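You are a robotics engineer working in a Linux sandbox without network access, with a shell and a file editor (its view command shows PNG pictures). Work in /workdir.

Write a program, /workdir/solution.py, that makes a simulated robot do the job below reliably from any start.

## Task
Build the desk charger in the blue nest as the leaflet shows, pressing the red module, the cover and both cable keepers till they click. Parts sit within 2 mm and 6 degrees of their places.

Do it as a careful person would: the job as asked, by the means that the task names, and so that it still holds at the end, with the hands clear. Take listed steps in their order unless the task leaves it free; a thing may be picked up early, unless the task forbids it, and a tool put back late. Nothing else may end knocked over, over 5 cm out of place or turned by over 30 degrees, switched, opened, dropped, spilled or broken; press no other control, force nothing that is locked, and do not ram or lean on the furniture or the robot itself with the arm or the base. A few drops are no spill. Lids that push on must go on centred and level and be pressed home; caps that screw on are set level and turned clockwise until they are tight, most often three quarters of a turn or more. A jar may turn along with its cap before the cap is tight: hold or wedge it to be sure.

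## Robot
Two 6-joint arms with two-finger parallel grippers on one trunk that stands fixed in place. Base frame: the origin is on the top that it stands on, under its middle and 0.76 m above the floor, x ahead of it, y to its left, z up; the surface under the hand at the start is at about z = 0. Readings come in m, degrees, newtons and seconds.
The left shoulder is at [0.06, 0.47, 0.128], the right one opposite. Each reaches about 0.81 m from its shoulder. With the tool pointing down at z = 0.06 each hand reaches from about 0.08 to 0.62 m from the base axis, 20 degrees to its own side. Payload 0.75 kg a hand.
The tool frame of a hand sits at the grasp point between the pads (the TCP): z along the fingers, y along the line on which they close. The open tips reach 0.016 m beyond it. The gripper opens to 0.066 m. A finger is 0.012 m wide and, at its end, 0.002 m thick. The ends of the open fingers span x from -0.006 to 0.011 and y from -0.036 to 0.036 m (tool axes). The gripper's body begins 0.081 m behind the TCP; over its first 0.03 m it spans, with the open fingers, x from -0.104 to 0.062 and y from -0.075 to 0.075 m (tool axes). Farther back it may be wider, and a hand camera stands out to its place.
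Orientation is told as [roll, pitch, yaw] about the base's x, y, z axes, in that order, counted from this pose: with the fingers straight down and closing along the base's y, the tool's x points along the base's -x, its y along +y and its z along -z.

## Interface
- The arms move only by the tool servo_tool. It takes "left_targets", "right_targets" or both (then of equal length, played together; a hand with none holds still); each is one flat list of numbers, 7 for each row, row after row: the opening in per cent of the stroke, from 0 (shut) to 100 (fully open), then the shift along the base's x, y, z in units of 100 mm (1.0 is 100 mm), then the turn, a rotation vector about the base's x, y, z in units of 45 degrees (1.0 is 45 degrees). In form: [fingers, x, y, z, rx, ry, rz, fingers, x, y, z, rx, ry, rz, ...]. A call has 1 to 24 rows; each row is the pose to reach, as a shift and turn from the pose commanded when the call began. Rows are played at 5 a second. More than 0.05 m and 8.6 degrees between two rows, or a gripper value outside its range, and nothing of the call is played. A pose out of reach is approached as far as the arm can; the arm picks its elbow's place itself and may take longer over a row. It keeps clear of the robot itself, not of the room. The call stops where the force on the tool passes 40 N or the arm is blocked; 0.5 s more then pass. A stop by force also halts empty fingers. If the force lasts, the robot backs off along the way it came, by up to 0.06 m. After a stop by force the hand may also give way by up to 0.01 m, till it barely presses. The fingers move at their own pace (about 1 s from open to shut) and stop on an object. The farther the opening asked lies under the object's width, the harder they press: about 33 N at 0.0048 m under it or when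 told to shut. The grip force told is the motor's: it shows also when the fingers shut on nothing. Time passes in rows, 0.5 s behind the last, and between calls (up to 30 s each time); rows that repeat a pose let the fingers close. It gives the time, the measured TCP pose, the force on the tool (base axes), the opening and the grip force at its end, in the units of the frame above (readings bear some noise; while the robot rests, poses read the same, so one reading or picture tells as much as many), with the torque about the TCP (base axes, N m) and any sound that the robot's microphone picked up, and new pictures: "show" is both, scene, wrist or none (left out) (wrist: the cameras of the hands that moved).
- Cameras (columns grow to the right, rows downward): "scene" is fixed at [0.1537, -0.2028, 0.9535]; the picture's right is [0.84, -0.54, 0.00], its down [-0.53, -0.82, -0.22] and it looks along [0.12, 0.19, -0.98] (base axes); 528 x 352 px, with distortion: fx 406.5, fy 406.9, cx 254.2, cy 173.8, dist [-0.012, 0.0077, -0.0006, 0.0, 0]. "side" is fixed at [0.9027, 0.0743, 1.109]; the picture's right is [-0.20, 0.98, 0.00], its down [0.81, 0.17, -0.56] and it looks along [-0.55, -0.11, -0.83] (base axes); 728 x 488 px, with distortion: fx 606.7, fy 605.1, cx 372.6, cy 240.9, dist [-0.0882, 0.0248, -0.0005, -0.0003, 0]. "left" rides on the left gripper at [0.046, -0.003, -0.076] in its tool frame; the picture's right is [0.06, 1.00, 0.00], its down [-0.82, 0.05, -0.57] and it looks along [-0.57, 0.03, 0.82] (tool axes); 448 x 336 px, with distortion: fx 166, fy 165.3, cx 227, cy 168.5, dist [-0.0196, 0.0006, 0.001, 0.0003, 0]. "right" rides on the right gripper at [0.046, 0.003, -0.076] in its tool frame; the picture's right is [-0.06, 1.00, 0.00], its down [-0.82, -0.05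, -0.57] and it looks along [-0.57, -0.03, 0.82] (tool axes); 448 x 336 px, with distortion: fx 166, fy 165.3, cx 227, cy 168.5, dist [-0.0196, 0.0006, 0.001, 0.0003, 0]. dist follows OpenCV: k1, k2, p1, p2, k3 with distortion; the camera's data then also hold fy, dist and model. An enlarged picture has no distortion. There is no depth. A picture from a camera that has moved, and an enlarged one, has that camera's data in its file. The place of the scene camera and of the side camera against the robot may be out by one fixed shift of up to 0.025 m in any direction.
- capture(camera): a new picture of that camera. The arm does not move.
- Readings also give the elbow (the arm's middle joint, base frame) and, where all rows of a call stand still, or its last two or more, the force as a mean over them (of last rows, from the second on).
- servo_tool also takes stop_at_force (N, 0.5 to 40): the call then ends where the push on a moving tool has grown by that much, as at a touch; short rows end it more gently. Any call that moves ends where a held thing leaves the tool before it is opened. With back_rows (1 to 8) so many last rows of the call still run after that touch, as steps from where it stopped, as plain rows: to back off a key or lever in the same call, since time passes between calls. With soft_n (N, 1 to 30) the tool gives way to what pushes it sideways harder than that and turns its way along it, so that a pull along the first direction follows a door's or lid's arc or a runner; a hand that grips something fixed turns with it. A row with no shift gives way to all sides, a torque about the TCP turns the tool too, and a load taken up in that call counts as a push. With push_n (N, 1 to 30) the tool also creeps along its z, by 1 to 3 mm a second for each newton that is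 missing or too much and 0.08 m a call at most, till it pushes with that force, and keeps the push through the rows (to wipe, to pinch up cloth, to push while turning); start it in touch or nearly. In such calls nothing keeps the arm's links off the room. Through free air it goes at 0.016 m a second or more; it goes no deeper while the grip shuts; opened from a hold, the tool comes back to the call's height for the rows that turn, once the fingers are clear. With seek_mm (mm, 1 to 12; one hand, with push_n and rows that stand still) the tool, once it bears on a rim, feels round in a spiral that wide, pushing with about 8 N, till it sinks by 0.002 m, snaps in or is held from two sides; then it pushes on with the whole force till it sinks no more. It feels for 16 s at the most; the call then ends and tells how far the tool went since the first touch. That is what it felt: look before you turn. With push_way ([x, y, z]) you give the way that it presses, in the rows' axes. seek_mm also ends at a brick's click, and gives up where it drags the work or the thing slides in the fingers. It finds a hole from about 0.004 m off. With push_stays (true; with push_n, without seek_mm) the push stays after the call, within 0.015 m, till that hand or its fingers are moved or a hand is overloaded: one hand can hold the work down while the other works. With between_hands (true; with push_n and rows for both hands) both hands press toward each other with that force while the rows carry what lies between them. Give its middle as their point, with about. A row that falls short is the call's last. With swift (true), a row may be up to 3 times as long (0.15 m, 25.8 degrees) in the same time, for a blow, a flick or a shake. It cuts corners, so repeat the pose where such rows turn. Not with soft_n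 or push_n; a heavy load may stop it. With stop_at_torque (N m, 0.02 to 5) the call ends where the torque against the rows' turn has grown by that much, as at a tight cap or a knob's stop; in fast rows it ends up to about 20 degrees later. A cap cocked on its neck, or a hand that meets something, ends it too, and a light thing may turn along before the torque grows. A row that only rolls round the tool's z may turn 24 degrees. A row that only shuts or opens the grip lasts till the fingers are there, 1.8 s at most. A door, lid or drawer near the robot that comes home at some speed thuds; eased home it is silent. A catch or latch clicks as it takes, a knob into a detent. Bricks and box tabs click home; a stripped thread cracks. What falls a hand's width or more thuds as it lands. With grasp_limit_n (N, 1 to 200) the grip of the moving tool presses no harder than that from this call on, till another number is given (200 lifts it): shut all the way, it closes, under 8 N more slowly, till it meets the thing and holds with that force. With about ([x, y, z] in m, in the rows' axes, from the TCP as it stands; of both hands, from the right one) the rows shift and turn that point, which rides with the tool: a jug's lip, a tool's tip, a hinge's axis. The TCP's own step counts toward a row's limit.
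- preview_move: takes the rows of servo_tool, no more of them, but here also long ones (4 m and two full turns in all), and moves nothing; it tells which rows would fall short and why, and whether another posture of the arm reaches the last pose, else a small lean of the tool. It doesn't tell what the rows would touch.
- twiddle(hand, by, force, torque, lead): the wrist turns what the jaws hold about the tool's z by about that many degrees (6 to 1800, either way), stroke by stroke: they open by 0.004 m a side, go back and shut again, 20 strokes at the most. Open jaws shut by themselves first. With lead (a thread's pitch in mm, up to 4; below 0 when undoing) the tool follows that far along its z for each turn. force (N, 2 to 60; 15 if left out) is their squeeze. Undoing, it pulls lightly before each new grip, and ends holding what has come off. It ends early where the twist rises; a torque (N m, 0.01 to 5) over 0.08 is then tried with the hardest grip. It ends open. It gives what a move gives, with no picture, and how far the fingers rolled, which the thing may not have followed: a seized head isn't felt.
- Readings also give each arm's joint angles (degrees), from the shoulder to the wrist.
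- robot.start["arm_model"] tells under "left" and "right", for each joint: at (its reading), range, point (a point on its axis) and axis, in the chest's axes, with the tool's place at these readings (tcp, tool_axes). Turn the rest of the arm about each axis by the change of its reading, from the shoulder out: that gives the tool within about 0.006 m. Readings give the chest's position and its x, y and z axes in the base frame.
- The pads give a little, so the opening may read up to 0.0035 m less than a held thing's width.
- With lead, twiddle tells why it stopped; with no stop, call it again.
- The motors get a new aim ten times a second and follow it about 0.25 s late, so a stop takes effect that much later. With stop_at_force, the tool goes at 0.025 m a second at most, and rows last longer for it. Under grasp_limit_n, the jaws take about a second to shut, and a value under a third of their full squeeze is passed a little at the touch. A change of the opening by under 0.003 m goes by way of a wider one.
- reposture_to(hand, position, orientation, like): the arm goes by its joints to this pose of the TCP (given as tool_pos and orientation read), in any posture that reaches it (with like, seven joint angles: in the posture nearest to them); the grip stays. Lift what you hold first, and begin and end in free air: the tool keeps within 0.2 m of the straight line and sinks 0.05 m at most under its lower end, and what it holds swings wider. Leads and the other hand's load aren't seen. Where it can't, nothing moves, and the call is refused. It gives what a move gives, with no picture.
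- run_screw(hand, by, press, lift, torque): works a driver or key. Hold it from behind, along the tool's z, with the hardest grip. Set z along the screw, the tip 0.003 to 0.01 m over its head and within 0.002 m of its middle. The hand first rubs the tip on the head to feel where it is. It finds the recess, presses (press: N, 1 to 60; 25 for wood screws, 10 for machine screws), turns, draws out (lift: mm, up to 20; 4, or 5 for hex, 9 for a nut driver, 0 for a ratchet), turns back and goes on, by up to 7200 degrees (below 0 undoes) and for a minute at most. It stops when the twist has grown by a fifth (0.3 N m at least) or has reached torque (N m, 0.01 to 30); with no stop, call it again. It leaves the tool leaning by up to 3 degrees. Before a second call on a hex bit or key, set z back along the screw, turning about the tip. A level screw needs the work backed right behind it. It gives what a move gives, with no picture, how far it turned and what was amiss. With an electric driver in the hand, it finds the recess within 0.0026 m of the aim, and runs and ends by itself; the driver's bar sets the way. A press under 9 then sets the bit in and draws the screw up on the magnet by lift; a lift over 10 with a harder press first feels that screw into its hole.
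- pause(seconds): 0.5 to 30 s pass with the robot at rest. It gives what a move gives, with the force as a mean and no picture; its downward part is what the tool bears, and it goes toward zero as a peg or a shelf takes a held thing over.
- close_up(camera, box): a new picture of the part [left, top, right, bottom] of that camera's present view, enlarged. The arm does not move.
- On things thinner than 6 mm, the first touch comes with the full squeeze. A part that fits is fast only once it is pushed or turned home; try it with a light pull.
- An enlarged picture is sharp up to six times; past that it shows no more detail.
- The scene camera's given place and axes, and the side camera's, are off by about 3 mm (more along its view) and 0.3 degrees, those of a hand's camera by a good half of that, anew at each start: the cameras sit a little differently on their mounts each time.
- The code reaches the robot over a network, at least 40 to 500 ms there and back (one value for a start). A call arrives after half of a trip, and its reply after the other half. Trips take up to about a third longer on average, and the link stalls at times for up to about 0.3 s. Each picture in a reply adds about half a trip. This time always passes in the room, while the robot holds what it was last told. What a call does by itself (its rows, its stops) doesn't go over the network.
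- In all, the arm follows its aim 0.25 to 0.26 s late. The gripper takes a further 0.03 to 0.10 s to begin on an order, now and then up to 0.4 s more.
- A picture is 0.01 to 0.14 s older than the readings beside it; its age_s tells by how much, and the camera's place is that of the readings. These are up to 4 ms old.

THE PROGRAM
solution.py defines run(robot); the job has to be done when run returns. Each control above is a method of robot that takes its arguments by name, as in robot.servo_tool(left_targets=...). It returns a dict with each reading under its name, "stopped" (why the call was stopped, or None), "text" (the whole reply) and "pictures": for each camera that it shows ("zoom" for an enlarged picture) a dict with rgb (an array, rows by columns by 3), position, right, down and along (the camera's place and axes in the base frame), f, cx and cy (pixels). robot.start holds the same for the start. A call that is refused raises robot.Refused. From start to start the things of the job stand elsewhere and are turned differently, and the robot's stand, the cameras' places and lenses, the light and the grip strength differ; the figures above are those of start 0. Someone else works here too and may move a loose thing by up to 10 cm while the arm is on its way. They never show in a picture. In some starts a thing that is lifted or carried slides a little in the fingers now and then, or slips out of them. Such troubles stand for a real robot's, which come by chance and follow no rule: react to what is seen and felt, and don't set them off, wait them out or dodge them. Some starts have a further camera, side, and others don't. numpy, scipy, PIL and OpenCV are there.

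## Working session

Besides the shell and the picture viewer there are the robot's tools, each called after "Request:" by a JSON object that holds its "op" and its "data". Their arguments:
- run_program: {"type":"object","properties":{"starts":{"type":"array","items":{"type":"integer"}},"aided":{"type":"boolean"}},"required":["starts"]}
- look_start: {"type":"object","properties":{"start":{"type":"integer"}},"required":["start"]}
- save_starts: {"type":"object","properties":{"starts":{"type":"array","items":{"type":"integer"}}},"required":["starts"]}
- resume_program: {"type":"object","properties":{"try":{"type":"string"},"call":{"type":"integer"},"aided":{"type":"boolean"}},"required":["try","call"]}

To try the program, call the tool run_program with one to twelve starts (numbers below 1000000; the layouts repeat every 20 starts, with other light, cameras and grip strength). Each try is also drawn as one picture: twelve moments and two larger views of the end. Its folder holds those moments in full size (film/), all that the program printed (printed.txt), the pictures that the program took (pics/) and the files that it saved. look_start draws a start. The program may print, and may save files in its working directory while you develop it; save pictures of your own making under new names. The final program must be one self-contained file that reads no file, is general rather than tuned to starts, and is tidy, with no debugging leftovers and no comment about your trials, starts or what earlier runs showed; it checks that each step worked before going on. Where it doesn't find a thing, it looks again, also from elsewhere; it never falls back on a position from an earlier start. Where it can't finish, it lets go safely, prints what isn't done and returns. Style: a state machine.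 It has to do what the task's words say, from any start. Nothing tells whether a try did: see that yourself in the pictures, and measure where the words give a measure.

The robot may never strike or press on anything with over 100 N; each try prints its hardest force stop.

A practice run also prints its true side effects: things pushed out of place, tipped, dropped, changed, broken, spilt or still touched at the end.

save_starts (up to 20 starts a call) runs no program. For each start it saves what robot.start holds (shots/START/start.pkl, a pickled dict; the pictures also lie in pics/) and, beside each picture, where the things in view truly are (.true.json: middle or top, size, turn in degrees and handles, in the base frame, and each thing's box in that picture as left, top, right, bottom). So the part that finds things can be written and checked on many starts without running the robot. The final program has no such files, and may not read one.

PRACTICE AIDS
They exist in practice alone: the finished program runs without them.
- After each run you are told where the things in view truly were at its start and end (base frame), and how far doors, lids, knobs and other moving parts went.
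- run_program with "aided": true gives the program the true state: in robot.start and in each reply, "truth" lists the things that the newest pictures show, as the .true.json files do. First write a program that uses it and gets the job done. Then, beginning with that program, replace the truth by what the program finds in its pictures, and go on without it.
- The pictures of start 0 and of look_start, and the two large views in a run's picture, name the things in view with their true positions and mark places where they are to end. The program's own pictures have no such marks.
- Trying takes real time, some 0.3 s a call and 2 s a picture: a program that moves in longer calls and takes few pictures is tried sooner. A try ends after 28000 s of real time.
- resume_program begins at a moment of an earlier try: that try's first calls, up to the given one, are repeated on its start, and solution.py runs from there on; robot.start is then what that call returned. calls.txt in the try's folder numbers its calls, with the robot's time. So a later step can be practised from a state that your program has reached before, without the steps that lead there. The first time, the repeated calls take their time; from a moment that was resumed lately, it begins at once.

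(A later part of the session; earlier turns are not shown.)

Request:
{"op": "run_program", "data": {"starts": [1046,1047,1048,1049,1050,1051,1052,1053,1054,1055,1060,1061]}}

```text
start 1046: the program ran to its end; ended at 856 s after 456 calls; force stops 0; side effects: none; picture: runs/039_start1046/film.png
truly, at the start (base frame, m): assembly nest middle [0.188, 0.125, 0.011], turned 29.0 degrees; lower housing middle [0.442, 0.213, 0.022], turned 48.0 degrees; main board middle [0.427, -0.034, 0.023], turned -3.0 degrees; mains inlet middle [0.332, 0.147, 0.023], turned 129.0 degrees; blue port block middle [0.296, 0.016, 0.023], turned -15.0 degrees; orange port block middle [0.52, 0.098, 0.011], turned 177.0 degrees; cooling block middle [0.265, -0.06, 0.005], turned -172.0 degrees; light guide middle [0.528, 0.187, 0.016], turned -79.0 degrees; control module middle [0.27, 0.237, 0.003], turned 180.0 degrees; top cover middle [0.457, 0.062, 0.018], turned -90.0 degrees; cable keeper middle [0.52, -0.006, 0.008], turned -153.0 degrees; cable keeper middle [0.397, 0.068, 0.02], turned 58.0 degrees; kit tray middle [0.395, 0.078, 0.006], turned -90.0 degrees; closing jig middle [0.33, 0.32, 0.021], turned -90.0 degrees; torn foam tray middle [0.446, -0.194, 0.01], turned -105.0 degrees; fitted charger board middle [0.291, 0.434, 0.01], turned -50.0 degrees
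truly, at the end (base frame, m): assembly nest middle [0.188, 0.125, 0.011], turned 29.0 degrees; lower housing middle [0.188, 0.125, 0.026], turned 30.0 degrees; main board middle [0.188, 0.124, 0.033], turned 29.0 degrees; mains inlet middle [0.146, 0.101, 0.033], turned 29.0 degrees; blue port block middle [0.224, 0.16, 0.033], turned 29.0 degrees; orange port block middle [0.237, 0.137, 0.033], turned 29.0 degrees; cooling block middle [0.187, 0.124, 0.033], turned -151.0 degrees; light guide middle [0.21, 0.141, 0.036], turned 44.0 degrees; control module middle [0.199, 0.131, 0.035], turned -151.0 degrees; top cover middle [0.188, 0.125, 0.042], turned 29.0 degrees; cable keeper middle [0.181, 0.121, 0.057], turned -151.0 degrees; cable keeper middle [0.16, 0.109, 0.057], turned 29.0 degrees; electric screwdriver middle [0.268, -0.37, 0.02], turned -33.0 degrees; fitted charger board middle [0.291, 0.434, 0.01], turned -50.0 degrees; usb test plug middle [0.203, 0.625, 0.004], turned -90.0 degrees; fitted charger board middle [0.267, 0.536, 0.01], turned -105.0 degrees
truly, parts that move: feeder side door turns from 0 (shut) to 110 (open) degrees: 0 at the start, 0 to 0 on the way, 0 at the end; direction switch slides from 0 (shut) to 12 (open) mm: 0 at the start, 0 to 0 on the way, 0 at the end
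The charger is built.
END done 11 calls 456 t=856 real=1647 cpu=124

start 1047: the program ran to its end; ended at 1154 s after 574 calls; force stops 0; side effects: none; picture: runs/039_start1047/film.png
truly, at the start (base frame, m): assembly nest middle [0.179, -0.134, 0.011], turned 105.0 degrees; lower housing middle [0.457, 0.04, 0.02], turned -90.0 degrees; main board middle [0.308, -0.26, 0.02], turned -28.0 degrees; mains inlet middle [0.222, 0.046, 0.011], turned -92.0 degrees; blue port block middle [0.345, -0.148, 0.023], turned -165.0 degrees; orange port block middle [0.346, -0.082, 0.023], turned -73.0 degrees; cooling block middle [0.506, -0.225, 0.012], turned 180.0 degrees; light guide middle [0.177, 0.031, 0.016], turned 112.0 degrees; control module middle [0.325, 0.048, 0.018], turned -90.0 degrees; top cover middle [0.457, -0.088, 0.018], turned -90.0 degrees; cable keeper middle [0.275, 0.092, 0.008], turned 34.0 degrees; cable keeper middle [0.469, -0.186, 0.019], turned -88.0 degrees; closing jig middle [0.33, 0.17, 0.021], turned -90.0 degrees; kit tray middle [0.395, -0.072, 0.006], turned -90.0 degrees; screwed charger board middle [0.475, 0.17, 0.02], turned -80.0 degrees; feeder side door middle [0.445, -0.509, 0.271], turned to 0.0 degrees (shut 0.0, open 110.0)
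truly, at the end (base frame, m): assembly nest middle [0.179, -0.134, 0.011], turned 105.0 degrees; lower housing middle [0.179, -0.134, 0.026], turned -75.0 degrees; main board middle [0.179, -0.134, 0.033], turned -75.0 degrees; mains inlet middle [0.167, -0.087, 0.033], turned -75.0 degrees; blue port block middle [0.204, -0.178, 0.033], turned -75.0 degrees; orange port block middle [0.179, -0.185, 0.033], turned -75.0 degrees; cooling block middle [0.18, -0.133, 0.033], turned -76.0 degrees; light guide middle [0.19, -0.159, 0.036], turned -39.0 degrees; control module middle [0.183, -0.147, 0.035], turned -76.0 degrees; top cover middle [0.179, -0.134, 0.042], turned -75.0 degrees; cable keeper middle [0.171, -0.103, 0.057], turned -75.0 degrees; cable keeper middle [0.177, -0.127, 0.057], turned 105.0 degrees; usb test plug middle [0.203, 0.475, 0.004], turned -90.0 degrees; fitted charger board middle [0.267, 0.386, 0.01], turned -105.0 degrees; tester power button middle [0.244, 0.525, 0.027], slid to -0.0 (shut 0.0, open 0.003); charger middle [0.278, 0.383, 0.01], turned -105.0 degrees
truly, parts that move: feeder side door turns from 0 (shut) to 110 (open) degrees: 0 at the start, 0 to 0 on the way, 0 at the end; tester power button slides from 0 (shut) to 3 (open) mm: -0 at the start, -0 to -0 on the way, -0 at the end
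The charger is built.
END done 11 calls 574 t=1154 real=2036 cpu=240

start 1048: the program ran to its end; ended at 1132 s after 489 calls; force stops 0; side effects: none; picture: runs/039_start1048/film.png
truly, at the start (base frame, m): assembly nest middle [0.186, 0.089, 0.011], turned 20.0 degrees; lower housing middle [0.472, 0.19, 0.022], turned 1.0 degrees; main board middle [0.364, 0.127, 0.023], turned 177.0 degrees; mains inlet middle [0.348, 0.232, 0.023], turned -118.0 degrees; blue port block middle [0.354, -0.027, 0.023], turned 78.0 degrees; orange port block middle [0.519, -0.021, 0.011], turned -155.0 degrees; cooling block middle [0.199, -0.157, 0.005], turned -64.0 degrees; light guide middle [0.272, -0.006, 0.006], turned 90.0 degrees; control module middle [0.436, 0.272, 0.003], turned -164.0 degrees; top cover middle [0.457, 0.062, 0.018], turned -90.0 degrees; cable keeper middle [0.264, 0.221, 0.008], turned -68.0 degrees; cable keeper middle [0.379, -0.064, 0.02], turned 71.0 degrees; kit tray middle [0.395, 0.078, 0.006], turned -90.0 degrees; torn foam tray middle [0.446, -0.194, 0.01], turned -105.0 degrees; closing jig middle [0.33, 0.32, 0.021], turned -90.0 degrees; feeder side door middle [0.445, -0.359, 0.271], turned to 0.0 degrees (shut 0.0, open 110.0)
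truly, at the end (base frame, m): assembly nest middle [0.186, 0.089, 0.011], turned 21.0 degrees; lower housing middle [0.186, 0.089, 0.026], turned 21.0 degrees; main board middle [0.186, 0.089, 0.033], turned 21.0 degrees; mains inlet middle [0.14, 0.072, 0.033], turned 21.0 degrees; blue port block middle [0.227, 0.118, 0.033], turned 21.0 degrees; orange port block middle [0.236, 0.094, 0.033], turned 21.0 degrees; cooling block middle [0.185, 0.088, 0.033], turned -159.0 degrees; light guide middle [0.209, 0.102, 0.036], turned -5.0 degrees; control module middle [0.198, 0.094, 0.035], turned -160.0 degrees; top cover middle [0.186, 0.089, 0.042], turned 20.0 degrees; cable keeper middle [0.178, 0.086, 0.057], turned 21.0 degrees; cable keeper middle [0.156, 0.078, 0.057], turned 20.0 degrees; electric screwdriver middle [0.268, -0.37, 0.02], turned -33.0 degrees; fitted charger board middle [0.291, 0.434, 0.01], turned -50.0 degrees; usb test plug middle [0.203, 0.625, 0.004], turned -90.0 degrees; fitted charger board middle [0.267, 0.536, 0.01], turned -105.0 degrees
truly, parts that move: feeder side door turns from 0 (shut) to 110 (open) degrees: 0 at the start, 0 to 0 on the way, 0 at the end; direction switch slides from 0 (shut) to 12 (open) mm: 0 at the start, 0 to 0 on the way, 0 at the end
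The charger is built.
END done 11 calls 489 t=1132 real=1889 cpu=139

start 1049: the program ran to its end; ended at 1059 s after 478 calls; force stops 0; side effects: none; picture: runs/039_start1049/film.png
truly, at the start (base frame, m): assembly nest middle [0.182, 0.048, 0.011], turned -84.0 degrees; lower housing middle [0.457, 0.19, 0.02], turned -90.0 degrees; main board middle [0.455, -0.05, 0.022], turned -90.0 degrees; mains inlet middle [0.515, -0.073, 0.011], turned -63.0 degrees; blue port block middle [0.34, 0.096, 0.023], turned -159.0 degrees; orange port block middle [0.376, 0.138, 0.023], turned -13.0 degrees; cooling block middle [0.379, -0.042, 0.021], turned -90.0 degrees; light guide middle [0.194, 0.237, 0.016], turned -78.0 degrees; control module middle [0.409, 0.303, 0.003], turned -143.0 degrees; top cover middle [0.457, 0.062, 0.018], turned -90.0 degrees; cable keeper middle [0.237, 0.316, 0.008], turned 63.0 degrees; cable keeper middle [0.343, -0.077, 0.02], turned -147.0 degrees; feeder side door middle [0.445, -0.359, 0.271], turned to 0.0 degrees (shut 0.0, open 110.0); torn foam tray middle [0.446, -0.194, 0.01], turned -105.0 degrees; kit tray middle [0.395, 0.078, 0.006], turned -90.0 degrees; electric screwdriver middle [0.268, -0.37, 0.02], turned -33.0 degrees
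truly, at the end (base frame, m): assembly nest middle [0.182, 0.048, 0.011], turned -84.0 degrees; lower housing middle [0.182, 0.048, 0.026], turned -84.0 degrees; main board middle [0.182, 0.047, 0.033], turned -84.0 degrees; mains inlet middle [0.177, 0.096, 0.033], turned -84.0 degrees; blue port block middle [0.199, 0.0, 0.033], turned -84.0 degrees; orange port block middle [0.174, -0.002, 0.033], turned -84.0 degrees; cooling block middle [0.182, 0.048, 0.033], turned 96.0 degrees; light guide middle [0.189, 0.021, 0.036], turned 112.0 degrees; control module middle [0.183, 0.034, 0.035], turned 95.0 degrees; top cover middle [0.182, 0.048, 0.042], turned -84.0 degrees; cable keeper middle [0.181, 0.056, 0.057], turned 96.0 degrees; cable keeper middle [0.178, 0.079, 0.057], turned -84.0 degrees; electric screwdriver middle [0.268, -0.37, 0.02], turned -33.0 degrees
truly, parts that move: feeder side door turns from 0 (shut) to 110 (open) degrees: 0 at the start, 0 to 0 on the way, 0 at the end; direction switch slides from 0 (shut) to 12 (open) mm: 0 at the start, 0 to 0 on the way, 0 at the end
The charger is built.
END done 11 calls 478 t=1059 real=1819 cpu=125

start 1050: the program ran to its end; ended at 994 s after 534 calls; force stops 0; side effects: none; picture: runs/039_start1050/film.png
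truly, at the start (base frame, m): assembly nest middle [0.188, -0.068, 0.011], turned -63.0 degrees; lower housing middle [0.457, 0.04, 0.02], turned -90.0 degrees; main board middle [0.426, -0.2, 0.023], turned 38.0 degrees; mains inlet middle [0.345, 0.005, 0.023], turned 60.0 degrees; blue port block middle [0.295, -0.269, 0.011], turned -133.0 degrees; orange port block middle [0.23, 0.087, 0.011], turned -11.0 degrees; cooling block middle [0.522, -0.214, 0.005], turned 166.0 degrees; light guide middle [0.307, -0.314, 0.016], turned -9.0 degrees; control module middle [0.523, -0.171, 0.003], turned 158.0 degrees; top cover middle [0.457, -0.088, 0.018], turned -90.0 degrees; cable keeper middle [0.282, -0.193, 0.007], turned -148.0 degrees; cable keeper middle [0.268, 0.072, 0.008], turned 142.0 degrees; closing jig middle [0.33, 0.17, 0.021], turned -90.0 degrees; screwed charger board middle [0.475, 0.17, 0.02], turned -80.0 degrees; kit tray middle [0.395, -0.072, 0.006], turned -90.0 degrees; feeder side door middle [0.445, -0.509, 0.271], turned to 0.0 degrees (shut 0.0, open 110.0)
truly, at the end (base frame, m): assembly nest middle [0.188, -0.068, 0.011], turned -63.0 degrees; lower housing middle [0.189, -0.068, 0.026], turned -63.0 degrees; main board middle [0.188, -0.068, 0.033], turned -63.0 degrees; mains inlet middle [0.167, -0.024, 0.033], turned -63.0 degrees; blue port block middle [0.222, -0.105, 0.033], turned -63.0 degrees; orange port block middle [0.199, -0.117, 0.033], turned -63.0 degrees; cooling block middle [0.188, -0.067, 0.033], turned 117.0 degrees; light guide middle [0.204, -0.09, 0.036], turned 13.0 degrees; control module middle [0.194, -0.079, 0.035], turned 116.0 degrees; top cover middle [0.189, -0.068, 0.042], turned -63.0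 degrees; cable keeper middle [0.174, -0.039, 0.057], turned 117.0 degrees; cable keeper middle [0.185, -0.061, 0.057], turned -62.0 degrees; usb test plug middle [0.203, 0.475, 0.004], turned -90.0 degrees; tester power button middle [0.244, 0.525, 0.027], slid to -0.0 (shut 0.0, open 0.003); charger middle [0.278, 0.383, 0.01], turned -105.0 degrees; test button middle [0.244, 0.572, 0.027], slid to -0.0 (shut 0.0, open 0.003)
truly, parts that move: feeder side door turns from 0 (shut) to 110 (open) degrees: 0 at the start, 0 to 0 on the way, 0 at the end; test button slides from 0 (shut) to 3 (open) mm: -0 at the start, -0 to -0 on the way, -0 at the end; tester power button slides from 0 (shut) to 3 (open) mm: -0 at the start, -0 to -0 on the way, -0 at the end; direction switch slides from 0 (shut) to 12 (open) mm: 0 at the start, 0 to 0 on the way, 0 at the end
The charger is built.
END done 11 calls 534 t=994 real=1780 cpu=165

start 1051: the program ran to its end; ended at 1043 s after 522 calls; force stops 0; side effects: none; picture: runs/039_start1051/film.png
truly, at the start (base frame, m): assembly nest middle [0.195, 0.067, 0.011], turned 174.0 degrees; lower housing middle [0.435, 0.219, 0.022], turned 178.0 degrees; main board middle [0.455, -0.05, 0.022], turned -90.0 degrees; mains inlet middle [0.227, 0.198, 0.011], turned -109.0 degrees; blue port block middle [0.365, 0.003, 0.023], turned -26.0 degrees; orange port block middle [0.518, -0.057, 0.011], turned 21.0 degrees; cooling block middle [0.27, -0.098, 0.005], turned -150.0 degrees; light guide middle [0.269, -0.034, 0.006], turned 90.0 degrees; control module middle [0.212, 0.25, 0.003], turned -116.0 degrees; top cover middle [0.457, 0.062, 0.018], turned -90.0 degrees; cable keeper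 middle [0.218, -0.093, 0.008], turned 174.0 degrees; cable keeper middle [0.399, 0.114, 0.02], turned 168.0 degrees; kit tray middle [0.395, 0.078, 0.006], turned -90.0 degrees; closing jig middle [0.33, 0.32, 0.021], turned -90.0 degrees; torn foam tray middle [0.446, -0.194, 0.01], turned -105.0 degrees; feeder side door middle [0.445, -0.359, 0.271], turned to 0.0 degrees (shut 0.0, open 110.0)
truly, at the end (base frame, m): assembly nest middle [0.195, 0.067, 0.011], turned 174.0 degrees; lower housing middle [0.195, 0.066, 0.026], turned -6.0 degrees; main board middle [0.195, 0.066, 0.033], turned -6.0 degrees; mains inlet middle [0.147, 0.071, 0.033], turned -5.0 degrees; blue port block middle [0.245, 0.075, 0.033], turned -5.0 degrees; orange port block middle [0.243, 0.049, 0.033], turned -6.0 degrees; cooling block middle [0.195, 0.066, 0.033], turned 174.0 degrees; light guide middle [0.223, 0.067, 0.036], turned 25.0 degrees; control module middle [0.208, 0.065, 0.035], turned 175.0 degrees; top cover middle [0.195, 0.066, 0.042], turned -5.0 degrees; cable keeper middle [0.187, 0.067, 0.057], turned 175.0 degrees; cable keeper middle [0.163, 0.069, 0.057], turned -5.0 degrees; electric screwdriver middle [0.268, -0.37, 0.02], turned -33.0 degrees; fitted charger board middle [0.291, 0.434, 0.01], turned -50.0 degrees
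truly, parts that move: feeder side door turns from 0 (shut) to 110 (open) degrees: 0 at the start, 0 to 0 on the way, 0 at the end; counter reset button slides from 0 (shut) to 3 (open) mm: -0 at the start, -0 to -0 on the way, -0 at the end
The charger is built.
END done 11 calls 522 t=1043 real=1932 cpu=142

start 1052: the program ran to its end; ended at 985 s after 530 calls; force stops 0; side effects: none; picture: runs/039_start1052/film.png
truly, at the start (base frame, m): assembly nest middle [0.21, -0.009, 0.011], turned -96.0 degrees; lower housing middle [0.457, 0.09, 0.02], turned -90.0 degrees; main board middle [0.455, -0.15, 0.022], turned -90.0 degrees; mains inlet middle [0.371, 0.136, 0.023], turned 75.0 degrees; blue port block middle [0.512, -0.133, 0.011], turned -45.0 degrees; orange port block middle [0.24, 0.147, 0.011], turned -109.0 degrees; cooling block middle [0.213, -0.224, 0.005], turned -162.0 degrees; light guide middle [0.185, 0.116, 0.016], turned -114.0 degrees; control module middle [0.2, -0.15, 0.003], turned 127.0 degrees; top cover middle [0.457, -0.038, 0.018], turned -90.0 degrees; cable keeper middle [0.364, -0.069, 0.02], turned 180.0 degrees; cable keeper middle [0.279, -0.12, 0.007], turned -21.0 degrees; kit tray middle [0.395, -0.022, 0.006], turned -90.0 degrees; closing jig middle [0.33, 0.22, 0.021], turned -90.0 degrees; screwed charger board middle [0.475, 0.22, 0.02], turned -80.0 degrees; torn foam tray middle [0.446, -0.294, 0.01], turned -105.0 degrees
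truly, at the end (base frame, m): assembly nest middle [0.21, -0.009, 0.011], turned -97.0 degrees; lower housing middle [0.21, -0.009, 0.026], turned 83.0 degrees; main board middle [0.21, -0.009, 0.033], turned 83.0 degrees; mains inlet middle [0.204, -0.057, 0.033], turned 83.0 degrees; blue port block middle [0.203, 0.041, 0.033], turned 83.0 degrees; orange port block middle [0.228, 0.038, 0.033], turned 83.0 degrees; cooling block middle [0.21, -0.01, 0.033], turned -96.0 degrees; light guide middle [0.21, 0.018, 0.036], turned 43.0 degrees; control module middle [0.212, 0.004, 0.035], turned -97.0 degrees; top cover middle [0.21, -0.009, 0.042], turned 84.0 degrees; cable keeper middle [0.206, -0.04, 0.057], turned 84.0 degrees; cable keeper middle [0.209, -0.016, 0.057], turned -97.0 degrees; usb test plug middle [0.203, 0.525, 0.004], turned -90.0 degrees; electric screwdriver middle [0.268, -0.47, 0.02], turned -33.0 degrees; charger middle [0.278, 0.433, 0.01], turned -105.0 degrees; fitted charger board middle [0.291, 0.334, 0.01], turned -50.0 degrees
truly, parts that move: feeder side door turns from 0 (shut) to 110 (open) degrees: 0 at the start, 0 to 0 on the way, 0 at the end
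The charger is built.
END done 11 calls 530 t=985 real=1743 cpu=148

start 1053: the program ran to its end; ended at 981 s after 491 calls; force stops 0; side effects: none; picture: runs/039_start1053/film.png
truly, at the start (base frame, m): assembly nest middle [0.23, 0.089, 0.011], turned -92.0 degrees; lower housing middle [0.457, 0.19, 0.02], turned -90.0 degrees; main board middle [0.455, -0.05, 0.022], turned -90.0 degrees; mains inlet middle [0.334, 0.084, 0.023], turned -92.0 degrees; blue port block middle [0.223, -0.059, 0.011], turned -101.0 degrees; orange port block middle [0.384, -0.014, 0.023], turned 99.0 degrees; cooling block middle [0.267, -0.07, 0.005], turned 163.0 degrees; light guide middle [0.327, -0.042, 0.024], turned 39.0 degrees; control module middle [0.269, 0.221, 0.003], turned -40.0 degrees; top cover middle [0.457, 0.062, 0.018], turned -90.0 degrees; cable keeper middle [0.319, 0.136, 0.02], turned -59.0 degrees; cable keeper middle [0.316, -0.111, 0.011], turned 151.0 degrees; closing jig middle [0.33, 0.32, 0.021], turned -90.0 degrees; kit tray middle [0.395, 0.078, 0.006], turned -90.0 degrees; torn foam tray middle [0.446, -0.194, 0.01], turned -105.0 degrees; feeder side door middle [0.445, -0.359, 0.271], turned to 0.0 degrees (shut 0.0, open 110.0)
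truly, at the end (base frame, m): assembly nest middle [0.23, 0.089, 0.011], turned -92.0 degrees; lower housing middle [0.23, 0.089, 0.026], turned 88.0 degrees; main board middle [0.23, 0.089, 0.033], turned 89.0 degrees; mains inlet middle [0.229, 0.04, 0.033], turned 88.0 degrees; blue port block middle [0.219, 0.138, 0.033], turned 88.0 degrees; orange port block middle [0.245, 0.137, 0.033], turned 88.0 degrees; cooling block middle [0.23, 0.088, 0.033], turned -92.0 degrees; light guide middle [0.227, 0.116, 0.036], turned -29.0 degrees; control module middle [0.23, 0.102, 0.035], turned -92.0 degrees; top cover middle [0.23, 0.089, 0.042], turned 88.0 degrees; cable keeper middle [0.229, 0.057, 0.057], turned -92.0 degrees; cable keeper middle [0.23, 0.081, 0.057], turned -92.0 degrees; electric screwdriver middle [0.268, -0.37, 0.02], turned -33.0 degrees; fitted charger board middle [0.291, 0.434, 0.01], turned -50.0 degrees; fitted charger board middle [0.267, 0.536, 0.01], turned -105.0 degrees; usb test plug middle [0.203, 0.625, 0.004], turned -90.0 degrees
truly, parts that move: feeder side door turns from 0 (shut) to 110 (open) degrees: 0 at the start, 0 to 0 on the way, 0 at the end; direction switch slides from 0 (shut) to 12 (open) mm: 0 at the start, 0 to 0 on the way, 0 at the end
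The charger is built.
END done 11 calls 491 t=981 real=1770 cpu=133

start 1054: the program ran to its end; ended at 1193 s after 522 calls; force stops 0; side effects: none; picture: runs/039_start1054/film.png
truly, at the start (base frame, m): assembly nest middle [0.175, -0.053, 0.011], turned -106.0 degrees; lower housing middle [0.457, 0.14, 0.02], turned -90.0 degrees; main board middle [0.503, -0.095, 0.02], turned 91.0 degrees; mains inlet middle [0.223, 0.091, 0.011], turned 179.0 degrees; blue port block middle [0.322, 0.129, 0.023], turned 176.0 degrees; orange port block middle [0.283, 0.145, 0.011], turned -93.0 degrees; cooling block middle [0.507, 0.091, 0.009], turned -180.0 degrees; light guide middle [0.519, -0.029, 0.016], turned 147.0 degrees; control module middle [0.349, 0.214, 0.003], turned 160.0 degrees; top cover middle [0.457, 0.012, 0.018], turned -90.0 degrees; cable keeper middle [0.348, -0.158, 0.011], turned 180.0 degrees; cable keeper middle [0.364, 0.139, 0.02], turned -105.0 degrees; closing jig middle [0.33, 0.27, 0.021], turned -90.0 degrees; screwed charger board middle [0.475, 0.27, 0.02], turned -80.0 degrees; torn foam tray middle [0.446, -0.244, 0.01], turned -105.0 degrees; kit tray middle [0.395, 0.028, 0.006], turned -90.0 degrees
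truly, at the end (base frame, m): assembly nest middle [0.175, -0.053, 0.011], turned -106.0 degrees; lower housing middle [0.175, -0.053, 0.026], turned 74.0 degrees; main board middle [0.175, -0.052, 0.033], turned 74.0 degrees; mains inlet middle [0.162, -0.099, 0.033], turned 74.0 degrees; blue port block middle [0.176, -0.002, 0.033], turned 74.0 degrees; orange port block middle [0.201, -0.009, 0.033], turned 74.0 degrees; cooling block middle [0.175, -0.054, 0.033], turned -107.0 degrees; light guide middle [0.18, -0.025, 0.036], turned -90.0 degrees; control module middle [0.179, -0.04, 0.035], turned 73.0 degrees; top cover middle [0.175, -0.053, 0.042], turned 75.0 degrees; cable keeper middle [0.173, -0.06, 0.057], turned 74.0 degrees; cable keeper middle [0.166, -0.084, 0.057], turned -105.0 degrees; electric screwdriver middle [0.268, -0.42, 0.02], turned -33.0 degrees; usb test plug middle [0.203, 0.575, 0.004], turned -90.0 degrees; fitted charger board middle [0.267, 0.486, 0.01], turned -105.0 degrees; fitted charger board middle [0.291, 0.384, 0.01], turned -50.0 degrees
truly, parts that move: feeder side door turns from 0 (shut) to 110 (open) degrees: 0 at the start, 0 to 0 on the way, 0 at the end; direction switch slides from 0 (shut) to 12 (open) mm: 0 at the start, 0 to 0 on the way, 0 at the end
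red module: something is in the way of the fingers
The charger is built.
END done 11 calls 522 t=1193 real=2140 cpu=157

start 1055: the program ran to its end; ended at 1010 s after 542 calls; force stops 0; side effects: none; picture: runs/039_start1055/film.png
truly, at the start (base frame, m): assembly nest middle [0.187, -0.093, 0.011], turned -118.0 degrees; lower housing middle [0.457, 0.09, 0.02], turned -90.0 degrees; main board middle [0.343, -0.123, 0.023], turned 83.0 degrees; mains inlet middle [0.273, 0.039, 0.011], turned -101.0 degrees; blue port block middle [0.516, 0.035, 0.011], turned 178.0 degrees; orange port block middle [0.467, -0.143, 0.022], turned -38.0 degrees; cooling block middle [0.179, 0.087, 0.005], turned 63.0 degrees; light guide middle [0.51, 0.215, 0.016], turned 82.0 degrees; control module middle [0.417, 0.229, 0.003], turned 147.0 degrees; top cover middle [0.457, -0.038, 0.018], turned -90.0 degrees; cable keeper middle [0.389, 0.17, 0.007], turned 68.0 degrees; cable keeper middle [0.252, 0.149, 0.008], turned 117.0 degrees; closing jig middle [0.33, 0.22, 0.021], turned -90.0 degrees; screwed charger board middle [0.475, 0.22, 0.02], turned -80.0 degrees; kit tray middle [0.395, -0.022, 0.006], turned -90.0 degrees; feeder side door middle [0.445, -0.459, 0.271], turned to 0.0 degrees (shut 0.0, open 110.0)
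truly, at the end (base frame, m): assembly nest middle [0.187, -0.093, 0.011], turned -118.0 degrees; lower housing middle [0.187, -0.093, 0.026], turned 62.0 degrees; main board middle [0.187, -0.093, 0.033], turned 61.0 degrees; mains inlet middle [0.164, -0.136, 0.033], turned 62.0 degrees; blue port block middle [0.199, -0.044, 0.033], turned 62.0 degrees; orange port block middle [0.222, -0.056, 0.033], turned 62.0 degrees; cooling block middle [0.187, -0.094, 0.033], turned -119.0 degrees; light guide middle [0.197, -0.067, 0.036], turned 46.0 degrees; control module middle [0.194, -0.081, 0.035], turned -119.0 degrees; top cover middle [0.187, -0.093, 0.042], turned 62.0 degrees; cable keeper middle [0.184, -0.1, 0.057], turned 63.0 degrees; cable keeper middle [0.172, -0.122, 0.057], turned -118.0 degrees; usb test plug middle [0.203, 0.525, 0.004], turned -90.0 degrees; electric screwdriver middle [0.268, -0.47, 0.02], turned -33.0 degrees; fitted charger board middle [0.267, 0.436, 0.01], turned -105.0 degrees; charger middle [0.278, 0.433, 0.01], turned -105.0 degrees
truly, parts that move: feeder side door turns from 0 (shut) to 110 (open) degrees: 0 at the start, 0 to 0 on the way, 0 at the end; direction switch slides from 0 (shut) to 12 (open) mm: 0 at the start, 0 to 0 on the way, 0 at the end
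The charger is built.
END done 11 calls 542 t=1010 real=1749 cpu=145

start 1060: the program ran to its end; ended at 1148 s after 593 calls; force stops 0; side effects: none; picture: runs/039_start1060/film.png
truly, at the start (base frame, m): assembly nest middle [0.19, -0.075, 0.011], turned -76.0 degrees; lower housing middle [0.46, 0.158, 0.021], turned 179.0 degrees; main board middle [0.517, -0.119, 0.018], turned -81.0 degrees; mains inlet middle [0.254, 0.15, 0.011], turned 110.0 degrees; blue port block middle [0.517, -0.065, 0.009], turned 6.0 degrees; orange port block middle [0.362, 0.066, 0.023], turned 162.0 degrees; cooling block middle [0.379, -0.142, 0.021], turned -90.0 degrees; light guide middle [0.277, 0.058, 0.016], turned 4.0 degrees; control module middle [0.202, 0.063, 0.003], turned -66.0 degrees; top cover middle [0.277, -0.224, 0.013], turned 178.0 degrees; cable keeper middle [0.445, -0.027, 0.02], turned -50.0 degrees; cable keeper middle [0.348, -0.014, 0.02], turned 127.0 degrees; kit tray middle [0.395, -0.022, 0.006], turned -90.0 degrees; feeder side door middle [0.445, -0.459, 0.271], turned to 0.0 degrees (shut 0.0, open 110.0); torn foam tray middle [0.446, -0.294, 0.01], turned -105.0 degrees; closing jig middle [0.33, 0.22, 0.021], turned -90.0 degrees
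truly, at the end (base frame, m): assembly nest middle [0.19, -0.075, 0.011], turned -76.0 degrees; lower housing middle [0.19, -0.075, 0.026], turned -76.0 degrees; main board middle [0.191, -0.075, 0.033], turned -75.0 degrees; mains inlet middle [0.179, -0.028, 0.033], turned -76.0 degrees; blue port block middle [0.215, -0.119, 0.033], turned -76.0 degrees; orange port block middle [0.19, -0.125, 0.033], turned -76.0 degrees; cooling block middle [0.191, -0.074, 0.033], turned 105.0 degrees; light guide middle [0.202, -0.1, 0.036], turned -108.0 degrees; control module middle [0.194, -0.088, 0.035], turned 104.0 degrees; top cover middle [0.19, -0.075, 0.042], turned -76.0 degrees; cable keeper middle [0.183, -0.044, 0.057], turned -76.0 degrees; cable keeper middle [0.189, -0.067, 0.057], turned 104.0 degrees; usb test plug middle [0.203, 0.525, 0.004], turned -90.0 degrees; fitted charger board middle [0.267, 0.436, 0.01], turned -105.0 degrees; charger middle [0.278, 0.433, 0.01], turned -105.0 degrees; electric screwdriver middle [0.268, -0.47, 0.02], turned -33.0 degrees
truly, parts that move: feeder side door turns from 0 (shut) to 110 (open) degrees: 0 at the start, 0 to 0 on the way, 0 at the end; tester power button slides from 0 (shut) to 3 (open) mm: -0 at the start, -0 to -0 on the way, -0 at the end
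blue port block: its place is not where it was
blue port block: it is no longer where it was seen
The charger is built.
END done 11 calls 593 t=1148 real=1936 cpu=174

start 1061: the program ran to its end; ended at 999 s after 546 calls; force stops 0; side effects: none; picture: runs/039_start1061/film.png
truly, at the start (base frame, m): assembly nest middle [0.226, -0.028, 0.011], turned -85.0 degrees; lower housing middle [0.457, 0.09, 0.02], turned -90.0 degrees; main board middle [0.455, -0.15, 0.022], turned -90.0 degrees; mains inlet middle [0.515, 0.114, 0.011], turned -129.0 degrees; blue port block middle [0.507, -0.143, 0.011], turned 176.0 degrees; orange port block middle [0.206, -0.152, 0.011], turned -100.0 degrees; cooling block middle [0.275, -0.185, 0.005], turned -129.0 degrees; light guide middle [0.19, 0.098, 0.016], turned -177.0 degrees; control module middle [0.261, 0.133, 0.003], turned 7.0 degrees; top cover middle [0.457, -0.038, 0.018], turned -90.0 degrees; cable keeper middle [0.327, 0.021, 0.02], turned 179.0 degrees; cable keeper middle [0.369, -0.129, 0.02], turned -87.0 degrees; torn foam tray middle [0.446, -0.294, 0.01], turned -105.0 degrees; closing jig middle [0.33, 0.22, 0.021], turned -90.0 degrees; kit tray middle [0.395, -0.022, 0.006], turned -90.0 degrees; screwed charger board middle [0.475, 0.22, 0.02], turned -80.0 degrees
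truly, at the end (base frame, m): assembly nest middle [0.226, -0.028, 0.011], turned -85.0 degrees; lower housing middle [0.226, -0.027, 0.026], turned -86.0 degrees; main board middle [0.226, -0.027, 0.033], turned -85.0 degrees; mains inlet middle [0.222, 0.021, 0.033], turned -86.0 degrees; orange port block middle [0.216, -0.077, 0.033], turned -86.0 degrees; cooling block middle [0.226, -0.026, 0.033], turned 95.0 degrees; light guide middle [0.232, -0.053, 0.036], turned -177.0 degrees; control module middle [0.227, -0.04, 0.035], turned 95.0 degrees; top cover middle [0.226, -0.027, 0.042], turned -86.0 degrees; cable keeper middle [0.224, 0.005, 0.057], turned 94.0 degrees; cable keeper middle [0.225, -0.019, 0.057], turned 93.0 degrees; usb test plug middle [0.203, 0.525, 0.004], turned -90.0 degrees; fitted charger board middle [0.267, 0.436, 0.01], turned -105.0 degrees; charger middle [0.278, 0.433, 0.01], turned -105.0 degrees; electric screwdriver middle [0.268, -0.47, 0.02], turned -33.0 degrees; tester power button middle [0.244, 0.575, 0.027], slid to -0.0 (shut 0.0, open 0.003)
truly, parts that move: feeder side door turns from 0 (shut) to 110 (open) degrees: 0 at the start, 0 to 0 on the way, 0 at the end; direction switch slides from 0 (shut) to 12 (open) mm: 0 at the start, 0 to 0 on the way, 0 at the end; tester power button slides from 0 (shut) to 3 (open) mm: -0 at the start, -0 to -0 on the way, -0 at the end
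red module: it is not in the fingers as it should be
The charger is built.
END done 11 calls 546 t=999 real=1742 cpu=148
```

```bash
cd /workdir; for d in runs/039*; do echo -n "$d snaps $(grep -c "'snap'" $d/log.txt) pops $(grep -c "'pop'" $d/log.txt) stopped $(grep -c STOPPED $d/log.txt) press $(grep -c ' press t=' $d/log.txt) inserts $(grep -c ' insert t=' $d/log.txt) | "; awk '/STATE/{p=0} /keeper inspect/{p=1;f=1} p&&f&&/misfit/{printf "%s ; ", $0; f=0}' $d/log.txt | sed 's/  */ /g; s/misfit//g'; echo; done; grep -B14 -A3 ">> blue port block: its place" runs/039_start1060/log.txt | cut -c1-150; grep -B8 -A2 ">> blue port block: it is no" runs/039_start1060/log.txt | cut -c1-150; grep -B10 -A2 ">> red module" runs/039_start1061/log.txt | cut -c1-150; grep -B12 -A2 ">> red module" runs/039_start1054/log.txt | cut -c1-150; grep -n "top cover inspect" -A14 runs/039_start1061/log.txt | cut -c1-120
```

```text
runs/039_start1046 snaps 4 pops 0 stopped 0 press 0 inserts 19 |   [-0.29 -0.06 0.57 0.85 0.27 -0.7 ] ;  [-0.09 -0.99 0.62 -0.11 -0.37 -0.48] ; 
runs/039_start1047 snaps 4 pops 0 stopped 0 press 0 inserts 17 |   [ 0.11 -0.91 0.52 -0.76 -0.48 0.44] ;  [0.5 0.09 0.26 0.18 0.12 0.75] ; 
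runs/039_start1048 snaps 4 pops 0 stopped 0 press 0 inserts 16 |   [-0.8 1.61 1.89 2.36 0.51 -0.7 ] ;  [-0.37 -0.64 0.03 -0.23 -0.26 -0.45] ; 
runs/039_start1049 snaps 4 pops 0 stopped 0 press 0 inserts 15 |   [-0.14 0.36 0.35 -0.25 -0.35 0.43] ;  [ 0.23 0.14 0.03 0.41 -0.46 0.19] ; 
runs/039_start1050 snaps 4 pops 0 stopped 0 press 0 inserts 12 |   [ 0.57 -0.25 0.01 -1.62 -0.17 0.31] ;  [ 0.25 1. 0.41 -0.07 0.1 0.18] ; 
runs/039_start1051 snaps 4 pops 0 stopped 0 press 0 inserts 22 |   [-0.19 0.67 0.44 0.09 0.74 0.08] ;  [0.28 0.34 0.43 0.31 0.69 0.11] ; 
runs/039_start1052 snaps 4 pops 0 stopped 0 press 0 inserts 13 |   [-0.47 0.13 0.73 -0.96 -0.46 -0.04] ;  [ 0.31 -0.5 0.24 -0.01 -0.77 -0.1 ] ; 
runs/039_start1053 snaps 4 pops 0 stopped 0 press 0 inserts 15 |   [ 0.31 -1.14 0.36 0.01 -0.1 -0.35] ;  [-0.45 -1.1 0.46 -0.25 0.48 -0.15] ; 
runs/039_start1054 snaps 4 pops 0 stopped 0 press 0 inserts 13 |   [ 0.11 -1.19 0.71 -0.54 -0.66 0.36] ;  [ 0.95 0.41 0.44 0.38 -0.33 0.53] ; 
runs/039_start1055 snaps 4 pops 0 stopped 0 press 0 inserts 12 |   [ 0.17 0.5 0.35 -0.12 -0.37 0.76] ;  [ 0.15 -0.14 0.22 -0.18 -0.43 0.7 ] ; 
runs/039_start1060 snaps 4 pops 0 stopped 0 press 0 inserts 11 |   [-0.5 1.01 0.21 -0.16 0.22 -0.57] ;  [ 0.95 0.48 0.45 0.27 0.24 -0.46] ; 
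runs/039_start1061 snaps 4 pops 0 stopped 0 press 0 inserts 12 |   [ 1.21 -0.75 1.1 -2.33 -1.05 -0.64] ;  [-0.45 1.07 0.54 -0.33 0.38 -1.07] ; 
     mv 396 r free to [ 149.82 -233.44   29.5 ] miss [-0.68 -0.31 -0.07] F [ 0.3  0.2 -1.9] w 26.9
     mv 398 r cont to [ 149.61 -232.31   42.52] miss [-0.34  0.99  0.91] F [0.9 3.7 0. ] w 17.3
     mv 399 r free to [ 149.95 -232.35   65.09] miss [ 0.35 -0.04  0.57] F [ 0.3 -2.7  0.2] w 17.3
   track 0400 BLUE_PORT OK sup [0.72 0.72] inn [-0.16 -0.01 -0.36 -0.75  0.04  0.37] z 0.9
STATE 400 blue port block carry t=820 real=1411
     mv 401 r free to [ 222.13 -115.32   92.39] miss [-2.66  0.08  0.3 ] F [-4.8 -6.  -2.5] w 17.3
STATE 401 blue port block align t=824 real=1417
   track 0402 BLUE_PORT OK sup [0.53 0.58] inn [ 0.75 -0.18 -0.55 -0.19 -2.06 -0.35] z 1.8
   track 0402 BOARD OK sup [0.47 0.47] inn [ 0.43 -0.2   0.2   0.07  0.58  0.08] z 1.6
   track 0402 HOUSING OK sup [0.69] inn [ 0.09  0.13 -0.51 -0.03 -0.01  0.06] z 1.2
   track 0402 NEST OK sup [0.88] inn [-0.14  0.36 -0.74  0.19 -0.35  0.12] z 2.7
     mv 403 r free to [ 224.08 -114.37   71.44] miss [-0.8   1.04  1.32] F [-2.5 -4.3 -0.8] w 17.3
   track 0404 BLUE_PORT OK sup [0.66 0.66] inn [-0.01 -0.02  0.33  0.34 -0.22 -0.43] z 1.0
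   track 0404 BOARD NO sup [0.39 0.39] inn [-0.12  0.2   0.73 -0.12  0.17  0.09] z 1.7
>> blue port block: its place is not where it was
STATE 404 blue port block recover t=827 real=1425
     mv 405 r cont to [ 224.87 -113.75   99.84] miss [ 0.77  0.61 -1.56] F [ 2.9  4.8 -1.5] w 17.3
STATE 405 blue port block carry t=831 real=1430
     mv 433 r free to [ 153.79 -235.58   69.51] miss [ 0.27  0.4  -0.43] F [-1.6 -1.6  0.9] w 65.7
   adopt 0434 BLUE_PORT [ 150.04 -242.39   10.5 ] yaw 0.4 tilt 0.2 sup [0.72 0.75] z [10.63 10.22]
   misfit [103.99 -96.76 -23.2   -0.08   0.27  75.79]
STATE 434 blue port block choose t=869 real=1497
   plan 1.36 right w 18.1 final lean 15/15 tip [-0.    1.16 14.85] goal [ 217.53 -117.39   23.09]
STATE 434 blue port block pick t=869 real=1497
     mv 435 r free to [ 150.22 -232.53   62.23] miss [0.03 1.77 0.68] F [ 2.2  3.3 -0.7] w 26.9
   track 0436 BLUE_PORT NO sup [0. 0.] inn [-1.16  0.46 -0.   -0.01 -0.01  0.19] z 0.6
>> blue port block: it is no longer where it was seen
STATE 436 blue port block recover t=875 real=1505
     mv 437 r cont to [ 150.32 -231.91   92.93] miss [0.13 0.62 0.72] F [ 0.4  1.2 -0.7] w 26.9
   track 0257 MODULE OK sup [0.7  0.71] inn [ 1.83  1.04  1.68 -0.8   0.79  0.2 ] z 3.4
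     mv 258 r free to [194.47 181.9   31.76] miss [ 1.16  0.94 -1.8 ] F [-0.3  0.1 -0.2] w 34.8
     mv 259 r free to [193.   182.    17.65] miss [-0.28  1.02  0.1 ] F [0.3 2.9 0.4] w 34.8
     mv 261 r cont to [193.87 182.26  26.38] miss [ 0.14  0.12 -3.77] F [ 0.9  6.2 -1.3] w 25.0
     mv 262 r free to [193.15 180.59  42.61] miss [-0.72 -1.67 -5.75] F [ 0.5  0.6 -1.5] w 25.0
   track 0263 MODULE OK sup [0.6 0.6] inn [0.3  0.62 0.01 0.15 0.4  0.12] z 0.9
STATE 263 red module carry t=490 real=904
     mv 265 r free to [228.65 -57.83  77.84] miss [ 0.8  -1.37 -1.6 ] F [ 0.9 -0.5 -0.7] w 25.0
STATE 265 red module align t=497 real=914
   track 0266 MODULE NO sup [0.35 0.36] inn [-0.14 -1.79  0.22 -4.53 -0.3   0.42] z 1.7
>> red module: it is not in the fingers as it should be
STATE 266 red module recover t=497 real=916
     mv 267 r cont to [231.3  -58.26 108.21] miss [ 2.25 -0.6  -0.12] F [ 1.2  0.9 -0.3] w 25.0
     mv 213 l free to [354.18 198.67  55.42] miss [ 0.82 -0.54 -0.93] F [ 1.3 -0.6  0. ] w 65.9
   adopt 0214 MODULE [347.03 216.67  -0.25] yaw -104.1 tilt 84.0 sup [0.7  0.81] z [ 0.15 -0.58]
   misfit [-291.99   93.2   -35.5    13.24  -83.09   12.22]
STATE 214 red module choose t=504 real=968
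   plan 81.90 left w 26 stage lean 24/30 tip [ 2.6 -0.  16.5] goal [211.   210.     2.95]
STATE 214 red module pick t=504 real=970
     mv 216 l free to [345.88 228.43  51.82] miss [ 0.16 -2.58  3.49] F [ 1.  -0.9  3.3] w 35.2
   track 0217 MODULE OK sup [0.81 0.81] inn [-0.78  0.88  1.62 -2.3   0.87 -0.35] z 2.8
     mv 218 l free to [347.31 225.84  49.45] miss [ 1.37 -6.04 16.65] F [-11.    6.6  21.8] w 35.7
     mv 219 l free to [347.48 225.72  49.44] miss [ 1.53 -6.16 16.63] F [-9.8  6.4 23.9] w 36.0
     mv 220 l free to [347.58 225.7   49.44] miss [ 1.63 -6.17 16.64] F [-6.1  5.4 24. ] w 35.8
     mv 221 l free to [347.74 225.67  49.33] miss [ 1.79 -6.2  16.53] F [-5.8  5.  24. ] w 36.0
>> red module: something is in the way of the fingers
STATE 221 red module recover t=525 real=999
     mv 222 l cont to [347.38 225.55  79.48] miss [-0.36 -0.12  0.16] F [ 0.4 -2.2  1.5] w 35.2
603:STATE 436 top cover inspect t=798 real=1415
604-     mv 437 r free to [210.22 -34.24  97.39] miss [0.13 1.19 0.29] F [1.5 4.3 0.4] w 66.0
605-   track 0438 HOUSING OK sup [0.54 0.54] inn [ 0.27  0.01 -0.1  -0.17 -0.37 -0.13] z 1.1
606-   track 0438 NEST OK sup [0.54] inn [ 0.5  -0.04 -0.63 -0.05 -0.41  0.02] z 2.2
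607-   track 0438 BOARD OK sup [0.44] inn [-0.54 -0.25  0.68 -0.23  0.06  0.01] z 2.4
608-   track 0438 HOUSING OK sup [0.54 0.55] inn [ 0.17  0.05 -0.18 -0.34 -0.56 -0.18] z 1.0
609-   misfit [-0.41  0.42  0.31 -0.32  0.07  0.05]
610-   track 0438 BOARD OK sup [0.43 0.44] inn [-0.43 -0.05  0.76 -0.34  0.12 -0.1 ] z 1.6
611-   misfit [-0.53 -0.09 -0.28 -0.03  0.02  0.3 ]
612-   track 0438 GUIDE OK sup [0.54 0.54] inn [-0.22 -0.07  0.76 -0.52 -0.14 -0.51] z 1.2
613-   misfit [-0.09  0.03  0.35 -0.11 -0.17  0.37]
614-   track 0438 COOLER OK sup [0.47 0.46] inn [-0.06 -0.24  0.06 -0.25 -0.11 -0.23] z 1.1
615-   misfit [ 0.35  0.33 -0.05 -0.12 -0.03 -0.12]
616-   track 0438 MODULE OK sup [0.46 0.47] inn [-1.1   0.52  1.78 -0.44  0.91 -0.54] z 0.7
617-   misfit [ 0.09 -0.03 -0.08 -0.19 -0.11 -0.04]
```

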